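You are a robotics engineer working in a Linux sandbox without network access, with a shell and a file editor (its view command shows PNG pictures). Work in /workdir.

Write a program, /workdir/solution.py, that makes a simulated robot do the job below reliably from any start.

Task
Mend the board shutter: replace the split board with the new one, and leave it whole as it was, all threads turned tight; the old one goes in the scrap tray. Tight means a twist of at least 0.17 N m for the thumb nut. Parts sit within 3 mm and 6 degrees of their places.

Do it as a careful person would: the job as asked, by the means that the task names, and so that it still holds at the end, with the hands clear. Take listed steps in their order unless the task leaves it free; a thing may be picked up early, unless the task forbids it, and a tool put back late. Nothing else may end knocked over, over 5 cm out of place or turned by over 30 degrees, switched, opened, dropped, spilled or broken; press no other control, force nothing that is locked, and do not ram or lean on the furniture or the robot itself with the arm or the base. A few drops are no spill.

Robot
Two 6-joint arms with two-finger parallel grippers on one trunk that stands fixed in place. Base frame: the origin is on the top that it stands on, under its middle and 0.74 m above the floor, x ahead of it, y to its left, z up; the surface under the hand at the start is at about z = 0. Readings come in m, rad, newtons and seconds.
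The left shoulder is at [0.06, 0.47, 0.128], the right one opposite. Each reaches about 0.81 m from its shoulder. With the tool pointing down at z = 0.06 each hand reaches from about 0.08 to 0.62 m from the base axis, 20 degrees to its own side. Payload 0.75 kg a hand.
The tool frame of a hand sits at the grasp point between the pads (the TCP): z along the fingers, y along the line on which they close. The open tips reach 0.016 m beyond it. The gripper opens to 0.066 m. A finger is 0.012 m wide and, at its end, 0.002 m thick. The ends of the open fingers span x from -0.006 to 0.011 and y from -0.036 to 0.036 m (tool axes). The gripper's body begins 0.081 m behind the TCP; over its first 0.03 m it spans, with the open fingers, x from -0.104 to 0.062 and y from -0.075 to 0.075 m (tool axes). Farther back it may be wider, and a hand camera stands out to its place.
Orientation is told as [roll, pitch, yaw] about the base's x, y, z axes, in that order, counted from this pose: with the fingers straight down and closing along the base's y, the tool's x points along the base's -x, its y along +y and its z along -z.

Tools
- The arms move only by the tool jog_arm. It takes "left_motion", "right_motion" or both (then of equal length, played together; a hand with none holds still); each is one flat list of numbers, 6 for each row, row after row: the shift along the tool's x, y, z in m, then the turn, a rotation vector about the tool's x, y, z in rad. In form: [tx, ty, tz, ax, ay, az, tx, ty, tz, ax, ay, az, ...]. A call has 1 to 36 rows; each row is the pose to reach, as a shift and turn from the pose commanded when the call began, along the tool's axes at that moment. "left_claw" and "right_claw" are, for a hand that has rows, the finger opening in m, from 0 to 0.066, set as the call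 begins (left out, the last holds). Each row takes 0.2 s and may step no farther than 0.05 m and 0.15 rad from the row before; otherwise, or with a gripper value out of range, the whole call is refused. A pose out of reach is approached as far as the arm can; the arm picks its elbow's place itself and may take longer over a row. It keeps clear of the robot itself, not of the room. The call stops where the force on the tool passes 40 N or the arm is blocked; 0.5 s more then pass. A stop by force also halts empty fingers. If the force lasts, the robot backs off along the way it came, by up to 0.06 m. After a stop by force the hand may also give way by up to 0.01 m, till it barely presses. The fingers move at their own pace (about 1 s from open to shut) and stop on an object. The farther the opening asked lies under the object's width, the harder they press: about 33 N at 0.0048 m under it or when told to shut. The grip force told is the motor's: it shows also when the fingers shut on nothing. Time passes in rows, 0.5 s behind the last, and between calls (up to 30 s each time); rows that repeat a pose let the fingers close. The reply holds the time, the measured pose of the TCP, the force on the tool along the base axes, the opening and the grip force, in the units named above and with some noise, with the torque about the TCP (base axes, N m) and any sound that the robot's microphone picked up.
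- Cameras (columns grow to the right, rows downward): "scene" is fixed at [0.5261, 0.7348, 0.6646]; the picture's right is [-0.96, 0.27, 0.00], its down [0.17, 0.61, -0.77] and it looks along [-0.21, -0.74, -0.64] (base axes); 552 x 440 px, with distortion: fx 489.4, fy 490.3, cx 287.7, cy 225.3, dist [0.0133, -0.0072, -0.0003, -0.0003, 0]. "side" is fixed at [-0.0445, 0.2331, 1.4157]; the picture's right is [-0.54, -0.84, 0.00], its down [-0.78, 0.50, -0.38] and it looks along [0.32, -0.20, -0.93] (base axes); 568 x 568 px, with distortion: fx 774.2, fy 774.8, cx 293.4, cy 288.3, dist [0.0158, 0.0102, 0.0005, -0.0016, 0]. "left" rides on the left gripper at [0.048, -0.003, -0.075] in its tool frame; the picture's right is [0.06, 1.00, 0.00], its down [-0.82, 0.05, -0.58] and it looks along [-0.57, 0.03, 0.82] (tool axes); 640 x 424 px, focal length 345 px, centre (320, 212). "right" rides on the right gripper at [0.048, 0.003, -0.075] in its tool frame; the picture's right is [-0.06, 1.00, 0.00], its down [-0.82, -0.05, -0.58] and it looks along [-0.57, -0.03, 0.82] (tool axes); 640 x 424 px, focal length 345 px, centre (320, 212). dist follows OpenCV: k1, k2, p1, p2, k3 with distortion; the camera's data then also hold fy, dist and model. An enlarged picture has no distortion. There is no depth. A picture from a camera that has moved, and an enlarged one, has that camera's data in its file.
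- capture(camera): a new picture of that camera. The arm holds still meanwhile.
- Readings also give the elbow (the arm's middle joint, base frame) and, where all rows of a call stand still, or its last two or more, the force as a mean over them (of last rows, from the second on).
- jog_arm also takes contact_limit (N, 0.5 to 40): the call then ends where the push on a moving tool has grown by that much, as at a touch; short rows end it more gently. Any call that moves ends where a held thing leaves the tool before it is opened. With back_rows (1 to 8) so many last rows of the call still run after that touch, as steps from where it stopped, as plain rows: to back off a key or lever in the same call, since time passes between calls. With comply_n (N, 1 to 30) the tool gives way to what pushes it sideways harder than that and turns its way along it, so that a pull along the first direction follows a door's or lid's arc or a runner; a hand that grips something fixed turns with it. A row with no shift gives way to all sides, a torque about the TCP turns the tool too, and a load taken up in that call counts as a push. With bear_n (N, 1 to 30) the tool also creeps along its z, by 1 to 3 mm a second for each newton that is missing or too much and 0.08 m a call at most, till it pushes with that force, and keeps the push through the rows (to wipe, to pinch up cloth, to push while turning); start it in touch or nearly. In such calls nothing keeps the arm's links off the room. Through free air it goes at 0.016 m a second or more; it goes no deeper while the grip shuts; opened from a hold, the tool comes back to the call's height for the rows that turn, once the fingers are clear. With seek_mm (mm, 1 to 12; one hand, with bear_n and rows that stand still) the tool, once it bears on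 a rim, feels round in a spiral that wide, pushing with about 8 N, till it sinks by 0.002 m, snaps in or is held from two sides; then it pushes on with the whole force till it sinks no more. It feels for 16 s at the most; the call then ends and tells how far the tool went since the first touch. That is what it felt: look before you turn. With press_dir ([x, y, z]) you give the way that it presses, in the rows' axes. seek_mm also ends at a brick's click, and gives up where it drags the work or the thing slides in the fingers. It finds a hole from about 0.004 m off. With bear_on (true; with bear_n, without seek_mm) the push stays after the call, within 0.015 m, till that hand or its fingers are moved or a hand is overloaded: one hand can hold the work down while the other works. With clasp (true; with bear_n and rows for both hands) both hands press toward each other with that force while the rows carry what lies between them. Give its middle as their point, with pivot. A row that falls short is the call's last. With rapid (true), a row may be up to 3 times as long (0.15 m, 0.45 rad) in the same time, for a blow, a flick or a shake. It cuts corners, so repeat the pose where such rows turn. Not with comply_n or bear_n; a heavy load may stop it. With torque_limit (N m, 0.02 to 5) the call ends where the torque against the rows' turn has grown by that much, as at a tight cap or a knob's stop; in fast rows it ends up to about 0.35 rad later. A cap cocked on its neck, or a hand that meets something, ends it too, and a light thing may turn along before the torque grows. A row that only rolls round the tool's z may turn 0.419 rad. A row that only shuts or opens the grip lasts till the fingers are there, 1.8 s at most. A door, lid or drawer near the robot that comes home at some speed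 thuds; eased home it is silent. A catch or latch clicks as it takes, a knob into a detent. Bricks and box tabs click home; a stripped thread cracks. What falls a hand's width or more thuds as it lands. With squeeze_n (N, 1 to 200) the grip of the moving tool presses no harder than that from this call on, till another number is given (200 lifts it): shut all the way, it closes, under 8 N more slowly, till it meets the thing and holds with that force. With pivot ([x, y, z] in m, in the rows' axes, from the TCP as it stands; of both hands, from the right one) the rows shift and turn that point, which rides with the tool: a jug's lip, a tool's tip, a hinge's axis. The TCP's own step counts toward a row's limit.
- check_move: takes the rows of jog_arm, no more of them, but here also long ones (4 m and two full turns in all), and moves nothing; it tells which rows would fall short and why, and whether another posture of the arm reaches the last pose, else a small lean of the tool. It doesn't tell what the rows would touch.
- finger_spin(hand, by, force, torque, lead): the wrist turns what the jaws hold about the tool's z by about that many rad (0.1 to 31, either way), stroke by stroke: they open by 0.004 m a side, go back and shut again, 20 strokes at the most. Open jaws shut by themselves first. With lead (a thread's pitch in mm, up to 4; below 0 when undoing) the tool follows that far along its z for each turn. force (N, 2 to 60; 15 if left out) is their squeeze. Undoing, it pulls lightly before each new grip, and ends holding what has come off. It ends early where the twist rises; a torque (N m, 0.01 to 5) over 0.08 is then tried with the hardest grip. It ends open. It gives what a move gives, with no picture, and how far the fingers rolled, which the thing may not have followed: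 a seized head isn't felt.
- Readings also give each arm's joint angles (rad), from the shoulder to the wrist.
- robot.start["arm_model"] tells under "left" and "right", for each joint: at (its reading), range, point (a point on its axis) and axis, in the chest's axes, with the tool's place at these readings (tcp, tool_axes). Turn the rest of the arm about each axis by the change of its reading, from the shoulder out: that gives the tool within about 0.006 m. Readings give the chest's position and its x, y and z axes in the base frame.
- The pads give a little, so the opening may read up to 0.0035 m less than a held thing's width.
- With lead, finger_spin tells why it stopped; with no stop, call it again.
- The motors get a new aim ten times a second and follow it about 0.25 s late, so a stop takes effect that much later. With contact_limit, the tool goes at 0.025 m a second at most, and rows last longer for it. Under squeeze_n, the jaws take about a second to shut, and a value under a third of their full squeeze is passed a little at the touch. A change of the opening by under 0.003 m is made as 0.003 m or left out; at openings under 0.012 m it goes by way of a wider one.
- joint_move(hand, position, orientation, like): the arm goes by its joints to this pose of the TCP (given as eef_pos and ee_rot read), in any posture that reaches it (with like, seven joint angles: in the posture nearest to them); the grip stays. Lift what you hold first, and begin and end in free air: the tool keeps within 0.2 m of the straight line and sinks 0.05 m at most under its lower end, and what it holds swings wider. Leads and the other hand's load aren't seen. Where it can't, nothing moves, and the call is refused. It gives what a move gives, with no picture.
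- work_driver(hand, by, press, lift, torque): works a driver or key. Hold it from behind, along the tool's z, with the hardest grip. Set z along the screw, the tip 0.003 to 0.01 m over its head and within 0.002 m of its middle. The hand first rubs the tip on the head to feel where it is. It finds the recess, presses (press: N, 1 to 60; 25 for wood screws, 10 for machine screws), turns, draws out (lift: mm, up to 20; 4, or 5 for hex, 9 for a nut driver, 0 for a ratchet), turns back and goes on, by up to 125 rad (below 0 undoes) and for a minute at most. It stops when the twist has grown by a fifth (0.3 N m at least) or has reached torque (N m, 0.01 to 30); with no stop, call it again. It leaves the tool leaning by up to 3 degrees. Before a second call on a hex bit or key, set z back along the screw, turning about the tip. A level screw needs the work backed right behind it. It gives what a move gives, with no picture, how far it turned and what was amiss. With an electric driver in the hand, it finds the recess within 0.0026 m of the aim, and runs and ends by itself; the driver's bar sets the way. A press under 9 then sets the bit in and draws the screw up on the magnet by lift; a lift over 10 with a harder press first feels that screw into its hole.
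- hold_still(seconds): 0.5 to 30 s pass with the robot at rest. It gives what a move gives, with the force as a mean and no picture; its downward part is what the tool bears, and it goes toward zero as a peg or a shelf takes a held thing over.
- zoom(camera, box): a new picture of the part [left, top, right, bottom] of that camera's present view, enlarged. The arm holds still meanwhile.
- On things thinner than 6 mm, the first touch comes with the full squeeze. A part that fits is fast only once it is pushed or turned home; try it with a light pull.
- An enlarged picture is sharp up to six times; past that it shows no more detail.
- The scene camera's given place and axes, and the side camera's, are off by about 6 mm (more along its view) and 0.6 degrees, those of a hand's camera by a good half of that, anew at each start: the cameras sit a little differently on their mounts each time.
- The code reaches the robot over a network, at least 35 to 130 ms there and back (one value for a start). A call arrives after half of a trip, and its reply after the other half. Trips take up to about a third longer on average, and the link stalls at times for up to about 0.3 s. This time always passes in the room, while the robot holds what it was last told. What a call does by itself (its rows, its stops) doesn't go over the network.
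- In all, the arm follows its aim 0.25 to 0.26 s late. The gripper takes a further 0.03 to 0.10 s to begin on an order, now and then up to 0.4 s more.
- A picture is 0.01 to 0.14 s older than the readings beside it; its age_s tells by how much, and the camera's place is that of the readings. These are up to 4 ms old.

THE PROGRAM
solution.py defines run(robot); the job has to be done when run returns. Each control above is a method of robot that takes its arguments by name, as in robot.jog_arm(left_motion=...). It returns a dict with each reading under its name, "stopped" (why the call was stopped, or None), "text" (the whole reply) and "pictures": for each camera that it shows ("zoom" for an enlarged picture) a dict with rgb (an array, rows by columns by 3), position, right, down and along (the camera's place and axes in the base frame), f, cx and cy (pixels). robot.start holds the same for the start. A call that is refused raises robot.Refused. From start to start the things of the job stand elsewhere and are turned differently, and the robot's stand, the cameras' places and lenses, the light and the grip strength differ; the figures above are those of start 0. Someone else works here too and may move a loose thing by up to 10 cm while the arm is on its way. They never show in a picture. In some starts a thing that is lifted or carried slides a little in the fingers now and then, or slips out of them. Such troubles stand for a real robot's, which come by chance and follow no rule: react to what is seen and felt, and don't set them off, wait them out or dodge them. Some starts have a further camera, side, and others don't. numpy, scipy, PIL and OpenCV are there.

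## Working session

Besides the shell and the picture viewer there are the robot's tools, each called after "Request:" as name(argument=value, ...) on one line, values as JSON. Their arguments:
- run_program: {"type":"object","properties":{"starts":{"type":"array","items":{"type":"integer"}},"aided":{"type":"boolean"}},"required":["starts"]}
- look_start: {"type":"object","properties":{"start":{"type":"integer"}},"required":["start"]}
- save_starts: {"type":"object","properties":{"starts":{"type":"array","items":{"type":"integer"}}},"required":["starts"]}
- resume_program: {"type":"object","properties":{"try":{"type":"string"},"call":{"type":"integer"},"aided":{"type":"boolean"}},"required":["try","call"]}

Start 0 reads:
time: 0.0
left_eef_pos: [0.3423, 0.0849, 0.2335]
left_ee_rot: [0.019, 0.014, -0.005]
left_wrist_force: [-0.4, -0.5, 0.4]
left_ft_torque: [-0.01, -0.03, -0.02]
left_finger_gap: 0.0659
left_grip_force: 0.2
left_joint angles: [0.937, 0.471, 0.0, 0.88, 0.0, 1.813, 0.932]
left_elbow: [0.1718, 0.3172, 0.368]
right_eef_pos: [0.2904, -0.2021, 0.3145]
right_ee_rot: [-0.016, 0.014, 0.003]
right_wrist_force: [0.3, 0.5, 0.7]
right_ft_torque: [-0.02, 0.0, -0.02]
right_finger_gap: 0.0659
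right_grip_force: 0.0
right_joint angles: [0.86, 0.037, 0.0, 1.234, 0.002, 1.89, 0.855]
right_elbow: [0.1059, -0.4159, 0.4261]
chest position: [0.0001, -0.0001, 0.1278]
chest axes: [[1.0, 0.0004, 0.0], [-0.0004, 1.0, 0.0], [0.0, 0.0, 1.0]]
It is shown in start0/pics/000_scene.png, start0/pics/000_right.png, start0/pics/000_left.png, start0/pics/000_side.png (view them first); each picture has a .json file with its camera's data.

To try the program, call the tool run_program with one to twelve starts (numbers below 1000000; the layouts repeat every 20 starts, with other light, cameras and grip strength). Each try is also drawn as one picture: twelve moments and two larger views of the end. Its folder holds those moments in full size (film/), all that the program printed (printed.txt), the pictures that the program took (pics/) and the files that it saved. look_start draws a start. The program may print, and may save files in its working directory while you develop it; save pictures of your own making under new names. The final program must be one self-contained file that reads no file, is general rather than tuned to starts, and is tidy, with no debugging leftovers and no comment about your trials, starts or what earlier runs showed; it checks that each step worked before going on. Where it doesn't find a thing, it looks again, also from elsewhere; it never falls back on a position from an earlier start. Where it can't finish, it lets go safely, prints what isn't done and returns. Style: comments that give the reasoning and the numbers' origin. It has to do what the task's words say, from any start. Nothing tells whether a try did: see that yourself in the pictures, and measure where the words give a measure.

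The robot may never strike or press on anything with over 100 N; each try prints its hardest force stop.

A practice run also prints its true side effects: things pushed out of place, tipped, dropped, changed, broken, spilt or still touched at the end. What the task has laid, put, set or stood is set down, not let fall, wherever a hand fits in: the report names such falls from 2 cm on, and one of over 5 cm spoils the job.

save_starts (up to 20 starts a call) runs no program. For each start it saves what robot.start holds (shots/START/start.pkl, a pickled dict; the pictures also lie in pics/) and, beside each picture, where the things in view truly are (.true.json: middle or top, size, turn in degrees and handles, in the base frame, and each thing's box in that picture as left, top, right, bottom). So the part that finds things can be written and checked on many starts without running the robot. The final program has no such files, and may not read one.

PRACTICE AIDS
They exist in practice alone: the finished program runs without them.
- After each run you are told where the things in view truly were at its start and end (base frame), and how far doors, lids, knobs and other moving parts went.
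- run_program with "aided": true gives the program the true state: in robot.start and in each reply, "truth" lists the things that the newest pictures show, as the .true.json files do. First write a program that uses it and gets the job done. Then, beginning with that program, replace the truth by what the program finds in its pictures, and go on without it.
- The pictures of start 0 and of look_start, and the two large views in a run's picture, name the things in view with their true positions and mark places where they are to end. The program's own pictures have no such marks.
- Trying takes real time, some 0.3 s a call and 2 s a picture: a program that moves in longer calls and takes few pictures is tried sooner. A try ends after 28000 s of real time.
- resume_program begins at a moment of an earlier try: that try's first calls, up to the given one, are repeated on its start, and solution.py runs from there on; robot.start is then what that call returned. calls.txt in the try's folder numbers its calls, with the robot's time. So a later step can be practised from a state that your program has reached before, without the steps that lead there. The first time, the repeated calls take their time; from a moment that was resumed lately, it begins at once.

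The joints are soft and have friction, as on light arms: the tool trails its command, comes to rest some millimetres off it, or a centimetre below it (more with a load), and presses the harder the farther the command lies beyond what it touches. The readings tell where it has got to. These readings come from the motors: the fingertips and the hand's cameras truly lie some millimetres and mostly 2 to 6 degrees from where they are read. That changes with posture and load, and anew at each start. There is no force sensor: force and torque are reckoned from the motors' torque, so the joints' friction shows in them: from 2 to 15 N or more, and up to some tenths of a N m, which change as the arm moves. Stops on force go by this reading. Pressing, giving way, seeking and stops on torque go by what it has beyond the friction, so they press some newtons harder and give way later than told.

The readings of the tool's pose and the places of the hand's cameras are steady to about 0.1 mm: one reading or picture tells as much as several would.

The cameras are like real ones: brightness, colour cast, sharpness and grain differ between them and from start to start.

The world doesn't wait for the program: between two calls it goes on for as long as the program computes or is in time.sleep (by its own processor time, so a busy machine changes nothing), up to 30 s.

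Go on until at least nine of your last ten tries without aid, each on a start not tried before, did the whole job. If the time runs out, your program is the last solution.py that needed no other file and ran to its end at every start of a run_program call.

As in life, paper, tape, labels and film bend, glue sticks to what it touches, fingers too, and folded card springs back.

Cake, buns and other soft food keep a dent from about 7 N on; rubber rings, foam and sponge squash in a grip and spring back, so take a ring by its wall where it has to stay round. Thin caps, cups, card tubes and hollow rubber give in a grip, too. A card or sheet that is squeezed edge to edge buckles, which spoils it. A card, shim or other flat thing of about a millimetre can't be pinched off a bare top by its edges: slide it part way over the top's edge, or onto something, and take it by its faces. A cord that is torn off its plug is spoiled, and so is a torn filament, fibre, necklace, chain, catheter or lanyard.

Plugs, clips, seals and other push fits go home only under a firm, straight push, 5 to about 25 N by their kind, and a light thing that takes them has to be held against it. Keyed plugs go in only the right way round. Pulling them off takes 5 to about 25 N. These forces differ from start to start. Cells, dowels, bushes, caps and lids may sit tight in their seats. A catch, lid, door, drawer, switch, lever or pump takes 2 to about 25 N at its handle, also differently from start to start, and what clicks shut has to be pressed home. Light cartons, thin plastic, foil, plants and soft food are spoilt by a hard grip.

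```bash
cd /workdir; ls -laR . | head -50; cat start0/pics/*.json; nproc; free -g; python3 -c "import cv2, scipy, numpy; print(cv2.__version__, scipy.__version__, numpy.__version__)"
```

```text
.:
total 16
drwxr-xr-x  4 agent agent 4096 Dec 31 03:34 .
drwxr-xr-x 22 root  root  4096 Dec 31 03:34 ..
drwxr-xr-x  2 agent agent 4096 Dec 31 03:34 pics
drwxr-xr-x  3 agent agent 4096 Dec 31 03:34 start0

./pics:
total 8
drwxr-xr-x 2 agent agent 4096 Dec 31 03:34 .
drwxr-xr-x 4 agent agent 4096 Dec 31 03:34 ..

./start0:
total 12
drwxr-xr-x 3 agent agent 4096 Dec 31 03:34 .
drwxr-xr-x 4 agent agent 4096 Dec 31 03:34 ..
drwxr-xr-x 2 agent agent 4096 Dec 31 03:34 pics

./start0/pics:
total 1584
drwxr-xr-x 2 agent agent   4096 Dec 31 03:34 .
drwxr-xr-x 3 agent agent   4096 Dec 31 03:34 ..
-rw-r--r-- 1 agent agent    198 Jan  1  1970 000_left.json
-rw-r--r-- 1 agent agent 403103 Jan  1  1970 000_left.png
-rw-r--r-- 1 agent agent    199 Jan  1  1970 000_right.json
-rw-r--r-- 1 agent agent 388891 Jan  1  1970 000_right.png
-rw-r--r-- 1 agent agent    276 Jan  1  1970 000_scene.json
-rw-r--r-- 1 agent agent 352924 Jan  1  1970 000_scene.png
-rw-r--r-- 1 agent agent    278 Jan  1  1970 000_side.json
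-rw-r--r-- 1 agent agent 444822 Jan  1  1970 000_side.png
{"position": [0.2955, 0.0802, 0.3091], "right": [-0.0561, 0.9982, 0.0208], "down": [0.8251, 0.0346, 0.5639], "along": [0.5622, 0.0488, -0.8255], "f": 344.8, "cx": 320.0, "cy": 212.0, "age_s": 0.021}{"position": [0.2436, -0.1986, 0.3898], "right": [0.0546, 0.9984, -0.014], "down": [0.825, -0.0372, 0.5639], "along": [0.5625, -0.0423, -0.8258], "f": 344.8, "cx": 320.0, "cy": 212.0, "age_s": 0.034}{"position": [0.5261, 0.7348, 0.6646], "right": [-0.962, 0.2731, 0.0], "down": [0.1743, 0.614, -0.7698], "along": [-0.2102, -0.7405, -0.6383], "f": 489.4, "cx": 287.7, "cy": 225.3, "fy": 490.3, "dist": [0.0133, -0.0072, -0.0003, -0.0003, 0], "model": "radial", "age_s": 0.036}{"position": [-0.0445, 0.2331, 1.4157], "right": [-0.5419, -0.8405, 0.0], "down": [-0.7789, 0.5022, -0.3757], "along": [0.3158, -0.2036, -0.9267], "f": 774.2, "cx": 293.4, "cy": 288.3, "fy": 774.8, "dist": [0.0158, 0.0102, 0.0005, -0.0016, 0], "model": "radial", "age_s": 0.022}2
               total        used        free      shared  buff/cache   available
Mem:               3           0           3           0           0           3
Swap:              0           0           0
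4.12.0 1.16.1 2.3.5
```

View /workdir/start0/pics/000_scene.png

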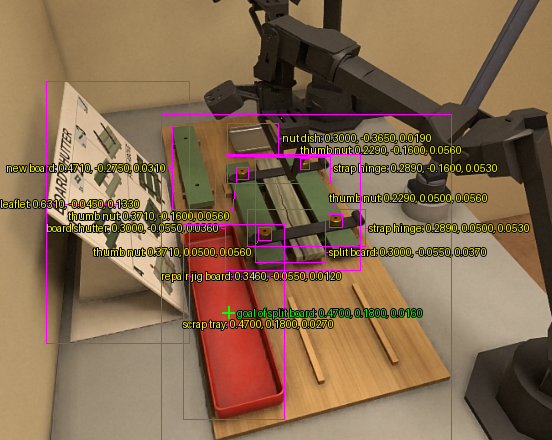

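View /workdir/start0/pics/000_right.png

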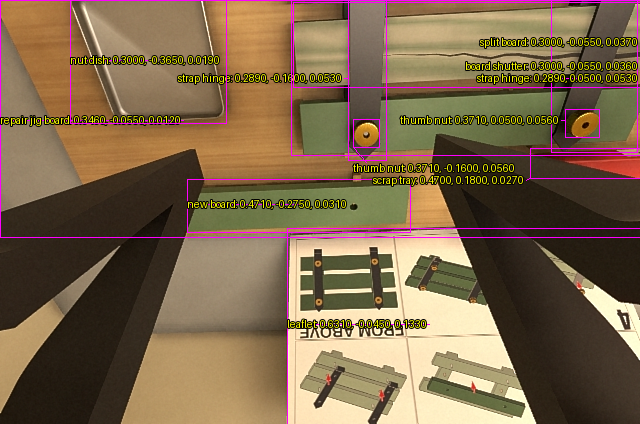

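View /workdir/start0/pics/000_left.png

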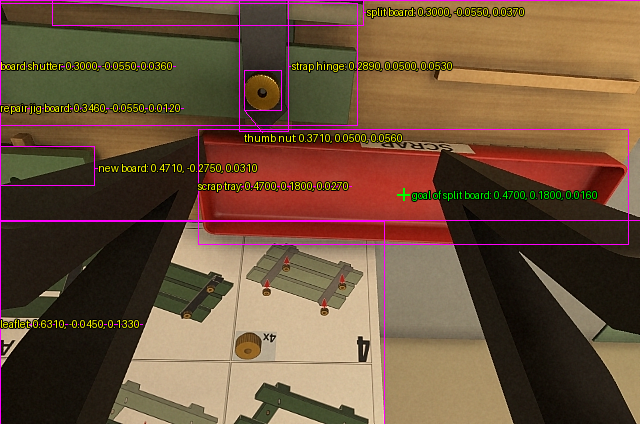

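View /workdir/start0/pics/000_side.png

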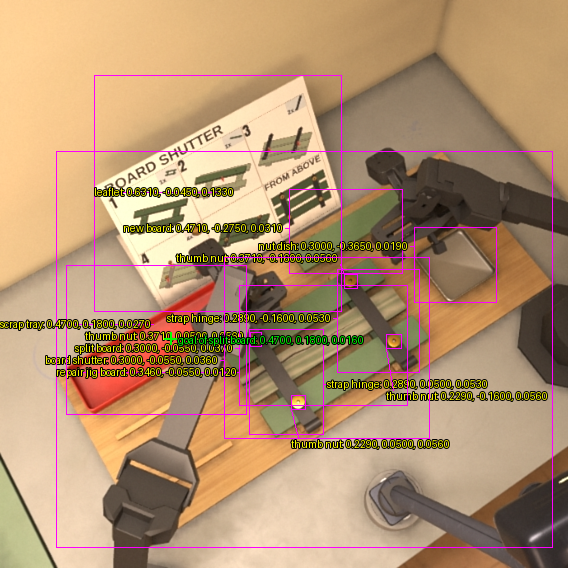

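Request:
save_starts(starts=[0,1,2,3,4,5,6,7,8,9,10,11,12,13,14,15,16,17,18,19])

```text
shots/0: start.pkl, pics/000_scene.true.json, pics/000_right.true.json, pics/000_left.true.json, pics/000_side.true.json
shots/1: start.pkl, pics/000_scene.true.json, pics/000_right.true.json, pics/000_left.true.json, pics/000_side.true.json
shots/2: start.pkl, pics/000_scene.true.json, pics/000_right.true.json, pics/000_left.true.json, pics/000_side.true.json
shots/3: start.pkl, pics/000_scene.true.json, pics/000_right.true.json, pics/000_left.true.json, pics/000_side.true.json
shots/4: start.pkl, pics/000_scene.true.json, pics/000_right.true.json, pics/000_left.true.json, pics/000_side.true.json
shots/5: start.pkl, pics/000_scene.true.json, pics/000_right.true.json, pics/000_left.true.json, pics/000_side.true.json
shots/6: start.pkl, pics/000_scene.true.json, pics/000_right.true.json, pics/000_left.true.json, pics/000_side.true.json
shots/7: start.pkl, pics/000_scene.true.json, pics/000_right.true.json, pics/000_left.true.json, pics/000_side.true.json
shots/8: start.pkl, pics/000_scene.true.json, pics/000_right.true.json, pics/000_left.true.json, pics/000_side.true.json
shots/9: start.pkl, pics/000_scene.true.json, pics/000_right.true.json, pics/000_left.true.json, pics/000_side.true.json
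shots/10: start.pkl, pics/000_scene.true.json, pics/000_right.true.json, pics/000_left.true.json, pics/000_side.true.json
shots/11: start.pkl, pics/000_scene.true.json, pics/000_right.true.json, pics/000_left.true.json, pics/000_side.true.json
shots/12: start.pkl, pics/000_scene.true.json, pics/000_right.true.json, pics/000_left.true.json, pics/000_side.true.json
shots/13: start.pkl, pics/000_scene.true.json, pics/000_right.true.json, pics/000_left.true.json, pics/000_side.true.json
shots/14: start.pkl, pics/000_scene.true.json, pics/000_right.true.json, pics/000_left.true.json, pics/000_side.true.json
shots/15: start.pkl, pics/000_scene.true.json, pics/000_right.true.json, pics/000_left.true.json, pics/000_side.true.json
shots/16: start.pkl, pics/000_scene.true.json, pics/000_right.true.json, pics/000_left.true.json, pics/000_side.true.json
shots/17: start.pkl, pics/000_scene.true.json, pics/000_right.true.json, pics/000_left.true.json, pics/000_side.true.json
shots/18: start.pkl, pics/000_scene.true.json, pics/000_right.true.json, pics/000_left.true.json, pics/000_side.true.json
shots/19: start.pkl, pics/000_scene.true.json, pics/000_right.true.json, pics/000_left.true.json, pics/000_side.true.json
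```

```bash
cd /workdir; ls shots/0 shots/0/pics; cat shots/0/pics/000_side.true.json; echo; python3 -c "
import pickle
d=pickle.load(open('shots/0/start.pkl','rb'))
for k,v in d.items():
    if k=='pictures':
        for c,p in v.items():
            print(c,{a:(b.shape if a=='rgb' else b) for a,b in p.items()})
    else: print(k,repr(v))
"
```

```text
shots/0:
pics
start.pkl

shots/0/pics:
000_left.json
000_left.png
000_left.true.json
000_right.json
000_right.png
000_right.true.json
000_scene.json
000_scene.png
000_scene.true.json
000_side.json
000_side.png
000_side.true.json
{"time_s": 0.0, "things": [{"name": "new board", "centre": [0.471, -0.275, 0.031], "size": [0.34, 0.055, 0.014], "yaw": -90.0, "tilt": 0, "foot_top_z": [0.024, 0.038], "box": [289, 189, 402, 273]}, {"name": "strap hinge", "centre": [0.289, 0.05, 0.053], "size": [0.034, 0.234, 0.018], "yaw": -90.0, "tilt": 0, "foot_top_z": [0.044, 0.062], "box": [249, 329, 323, 434]}, {"name": "strap hinge", "centre": [0.289, -0.16, 0.053], "size": [0.034, 0.234, 0.018], "yaw": -90.0, "tilt": 0, "foot_top_z": [0.044, 0.062], "box": [337, 269, 419, 372]}, {"name": "thumb nut", "centre": [0.229, 0.05, 0.056], "size": [0.025, 0.025, 0.016], "yaw": -90.0, "tilt": 0, "foot_top_z": [0.048, 0.064], "box": [291, 395, 305, 409]}, {"name": "thumb nut", "centre": [0.371, 0.05, 0.056], "size": [0.025, 0.025, 0.016], "yaw": -90.0, "tilt": 0, "foot_top_z": [0.048, 0.064], "box": [250, 332, 261, 346]}, {"name": "thumb nut", "centre": [0.229, -0.16, 0.056], "size": [0.025, 0.025, 0.016], "yaw": -90.0, "tilt": 0, "foot_top_z": [0.048, 0.064], "box": [386, 334, 401, 348]}, {"name": "thumb nut", "centre": [0.371, -0.16, 0.056], "size": [0.025, 0.025, 0.016], "yaw": -90.0, "tilt": 0, "foot_top_z": [0.048, 0.064], "box": [344, 274, 357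, 288]}, {"name": "split board", "centre": [0.3, -0.055, 0.037], "size": [0.34, 0.055, 0.014], "yaw": -90.0, "tilt": 0, "foot_top_z": [0.03, 0.044], "box": [239, 285, 407, 405]}, {"name": "scrap", "top": [0.47, 0.18, 0.016], "size": [0.379, 0.094], "yaw": -90.0}, {"name": "board shutter", "centre": [0.3, -0.055, 0.036], "size": [0.34, 0.197, 0.047], "yaw": -90.0, "tilt": 0, "foot_top_z": [0.012, 0.059], "box": [224, 257, 429, 438]}, {"name": "repair jig board", "centre": [0.346, -0.055, 0.012], "size": [0.9, 0.36, 0.024], "yaw": -90.0, "tilt": 0, "foot_top_z": [0.0, 0.024], "box": [56, 151, 552, 547]}, {"name": "scrap tray", "centre": [0.47, 0.18, 0.027], "size": [0.385, 0.1, 0.03], "yaw": -90.0, "tilt": 0, "foot_top_z": [0.012, 0.042], "box": [66, 265, 246, 414]}, {"name": "nut dish", "centre": [0.3, -0.365, 0.019], "size": [0.12, 0.12, 0.014], "yaw": -90.0, "tilt": 0, "foot_top_z": [0.012, 0.026], "box": [414, 227, 496, 302]}, {"name": "leaflet", "centre": [0.631, -0.045, 0.133], "size": [0.42, 0.193, 0.265], "yaw": -90.0, "tilt": 0, "foot_top_z": [0.0, 0.265], "box": [94, 75, 341, 311]}]}
stopped None
text 'time: 0.0\nleft_eef_pos: [0.3423, 0.0849, 0.2335]\nleft_ee_rot: [0.019, 0.014, -0.005]\nleft_wrist_force: [-0.4, -0.5, 0.4]\nleft_ft_torque: [-0.01, -0.03, -0.02]\nleft_finger_gap: 0.0659\nleft_grip_force: 0.2\nleft_joint angles: [0.937, 0.471, 0.0, 0.88, 0.0, 1.813, 0.932]\nleft_elbow: [0.1718, 0.3172, 0.368]\nright_eef_pos: [0.2904, -0.2021, 0.3145]\nright_ee_rot: [-0.016, 0.014, 0.003]\nright_wrist_force: [0.3, 0.5, 0.7]\nright_ft_torque: [-0.02, 0.0, -0.02]\nright_finger_gap: 0.0659\nright_grip_force: 0.0\nright_joint angles: [0.86, 0.037, 0.0, 1.234, 0.002, 1.89, 0.855]\nright_elbow: [0.1059, -0.4159, 0.4261]\nchest position: [0.0001, -0.0001, 0.1278]\nchest axes: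 [[1.0, 0.0004, 0.0], [-0.0004, 1.0, 0.0], [0.0, 0.0, 1.0]]'
time 0.0
left_eef_pos [0.3423, 0.0849, 0.2335]
left_ee_rot [0.019, 0.014, -0.005]
left_wrist_force [-0.4, -0.5, 0.4]
left_ft_torque [-0.01, -0.03, -0.02]
left_finger_gap 0.0659
left_grip_force 0.2
left_joint angles [0.937, 0.471, 0.0, 0.88, 0.0, 1.813, 0.932]
left_elbow [0.1718, 0.3172, 0.368]
right_eef_pos [0.2904, -0.2021, 0.3145]
right_ee_rot [-0.016, 0.014, 0.003]
right_wrist_force [0.3, 0.5, 0.7]
right_ft_torque [-0.02, 0.0, -0.02]
right_finger_gap 0.0659
right_grip_force 0.0
right_joint angles [0.86, 0.037, 0.0, 1.234, 0.002, 1.89, 0.855]
right_elbow [0.1059, -0.4159, 0.4261]
chest position [0.0001, -0.0001, 0.1278]
chest axes [[1.0, 0.0004, 0.0], [-0.0004, 1.0, 0.0], [0.0, 0.0, 1.0]]
scene {'position': array([0.5261, 0.7348, 0.6646]), 'right': array([-0.962 ,  0.2731,  0.    ]), 'down': array([ 0.1743,  0.614 , -0.7698]), 'along': array([-0.2102, -0.7405, -0.6383]), 'f': 489.4, 'cx': 287.7, 'cy': 225.3, 'fy': 490.3, 'dist': array([ 0.0133, -0.0072, -0.0003, -0.0003,  0.    ]), 'model': 'radial', 'age_s': 0.036, 'rgb': (440, 552, 3)}
right {'position': array([ 0.2436, -0.1986,  0.3898]), 'right': array([ 0.0546,  0.9984, -0.014 ]), 'down': array([ 0.825 , -0.0372,  0.5639]), 'along': array([ 0.5625, -0.0423, -0.8258]), 'f': 344.8, 'cx': 320.0, 'cy': 212.0, 'age_s': 0.034, 'rgb': (424, 640, 3)}
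left {'position': array([0.2955, 0.0802, 0.3091]), 'right': array([-0.0561,  0.9982,  0.0208]), 'down': array([0.8251, 0.0346, 0.5639]), 'along': array([ 0.5622,  0.0488, -0.8255]), 'f': 344.8, 'cx': 320.0, 'cy': 212.0, 'age_s': 0.021, 'rgb': (424, 640, 3)}
side {'position': array([-0.0445,  0.2331,  1.4157]), 'right': array([-0.5419, -0.8405,  0.    ]), 'down': array([-0.7789,  0.5022, -0.3757]), 'along': array([ 0.3158, -0.2036, -0.9267]), 'f': 774.2, 'cx': 293.4, 'cy': 288.3, 'fy': 774.8, 'dist': array([ 0.0158,  0.0102,  0.0005, -0.0016,  0.    ]), 'model': 'radial', 'age_s': 0.022, 'rgb': (568, 568, 3)}
arm_model {'left': {'at': [0.93794, 0.47159, 0.00017, 0.88, 0.0007, 1.81322, 0.93218], 'range': [[-3.05433, 3.05433], [-1.81514, 1.22173], [0.0, 0.0], [0.03491, 3.10669], [-3.05433, 3.05433], [-1.8326, 2.19911], [-3.05433, 3.05433]], 'point': [[0.06, 0.47, -0.048], [0.06, 0.47, 0.0], [0.06, 0.47, 0.0], [0.172, 0.3173, 0.2402], [0.2875, 0.1599, 0.2837], [0.3452, 0.0812, 0.3054], [0.3437, 0.0831, 0.2007]], 'axis': [[0.0, 0.0, -1.0], [0.8063, 0.5915, 0.0], [0.0, 0.0, 0.0], [0.8063, 0.5915, 0.0], [-0.5773, 0.7871, -0.2174], [0.8064, 0.5913, -0.0006], [0.0143, -0.0185, 0.9997]], 'slides': [False, False, False, False, False, False, False], 'tcp': [0.3424, 0.0849, 0.1057], 'tool_axes': [[-0.9999, 0.005, 0.0136], [0.0052, 0.9998, 0.0184], [-0.0135, 0.0185, -0.9997]]}, 'right': {'at': [0.85992, 0.037, 0.0, 1.2343, 0.00122, 1.89089, 0.85591], 'range': [[-3.05433, 3.05433], [-1.81514, 1.22173], [0.0, 0.0], [0.03491, 3.10669], [-3.05433, 3.05433], [-1.8326, 2.19911], [-3.05433, 3.05433]], 'point': [[0.06, -0.47, -0.048], [0.06, -0.47, 0.0], [0.06, -0.47, 0.0], [0.1061, -0.4165, 0.2976], [0.2308, -0.2717, 0.3566], [0.2931, -0.1993, 0.3861], [0.2916, -0.2008, 0.2814]], 'axis': [[0.0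, 0.0, 1.0], [-0.7578, 0.6525, 0.0], [0.0, 0.0, 0.0], [-0.7578, 0.6525, 0.0], [0.6235, 0.7241, 0.295], [-0.758, 0.6522, 0.0011], [-0.0143, -0.0149, -0.9998]], 'slides': [False, False, False, False, False, False, False], 'tcp': [0.2903, -0.2023, 0.1864], 'tool_axes': [[-0.9999, -0.0034, 0.0136], [-0.0036, 0.9999, -0.0149], [-0.0135, -0.0149, -0.9998]]}}
```

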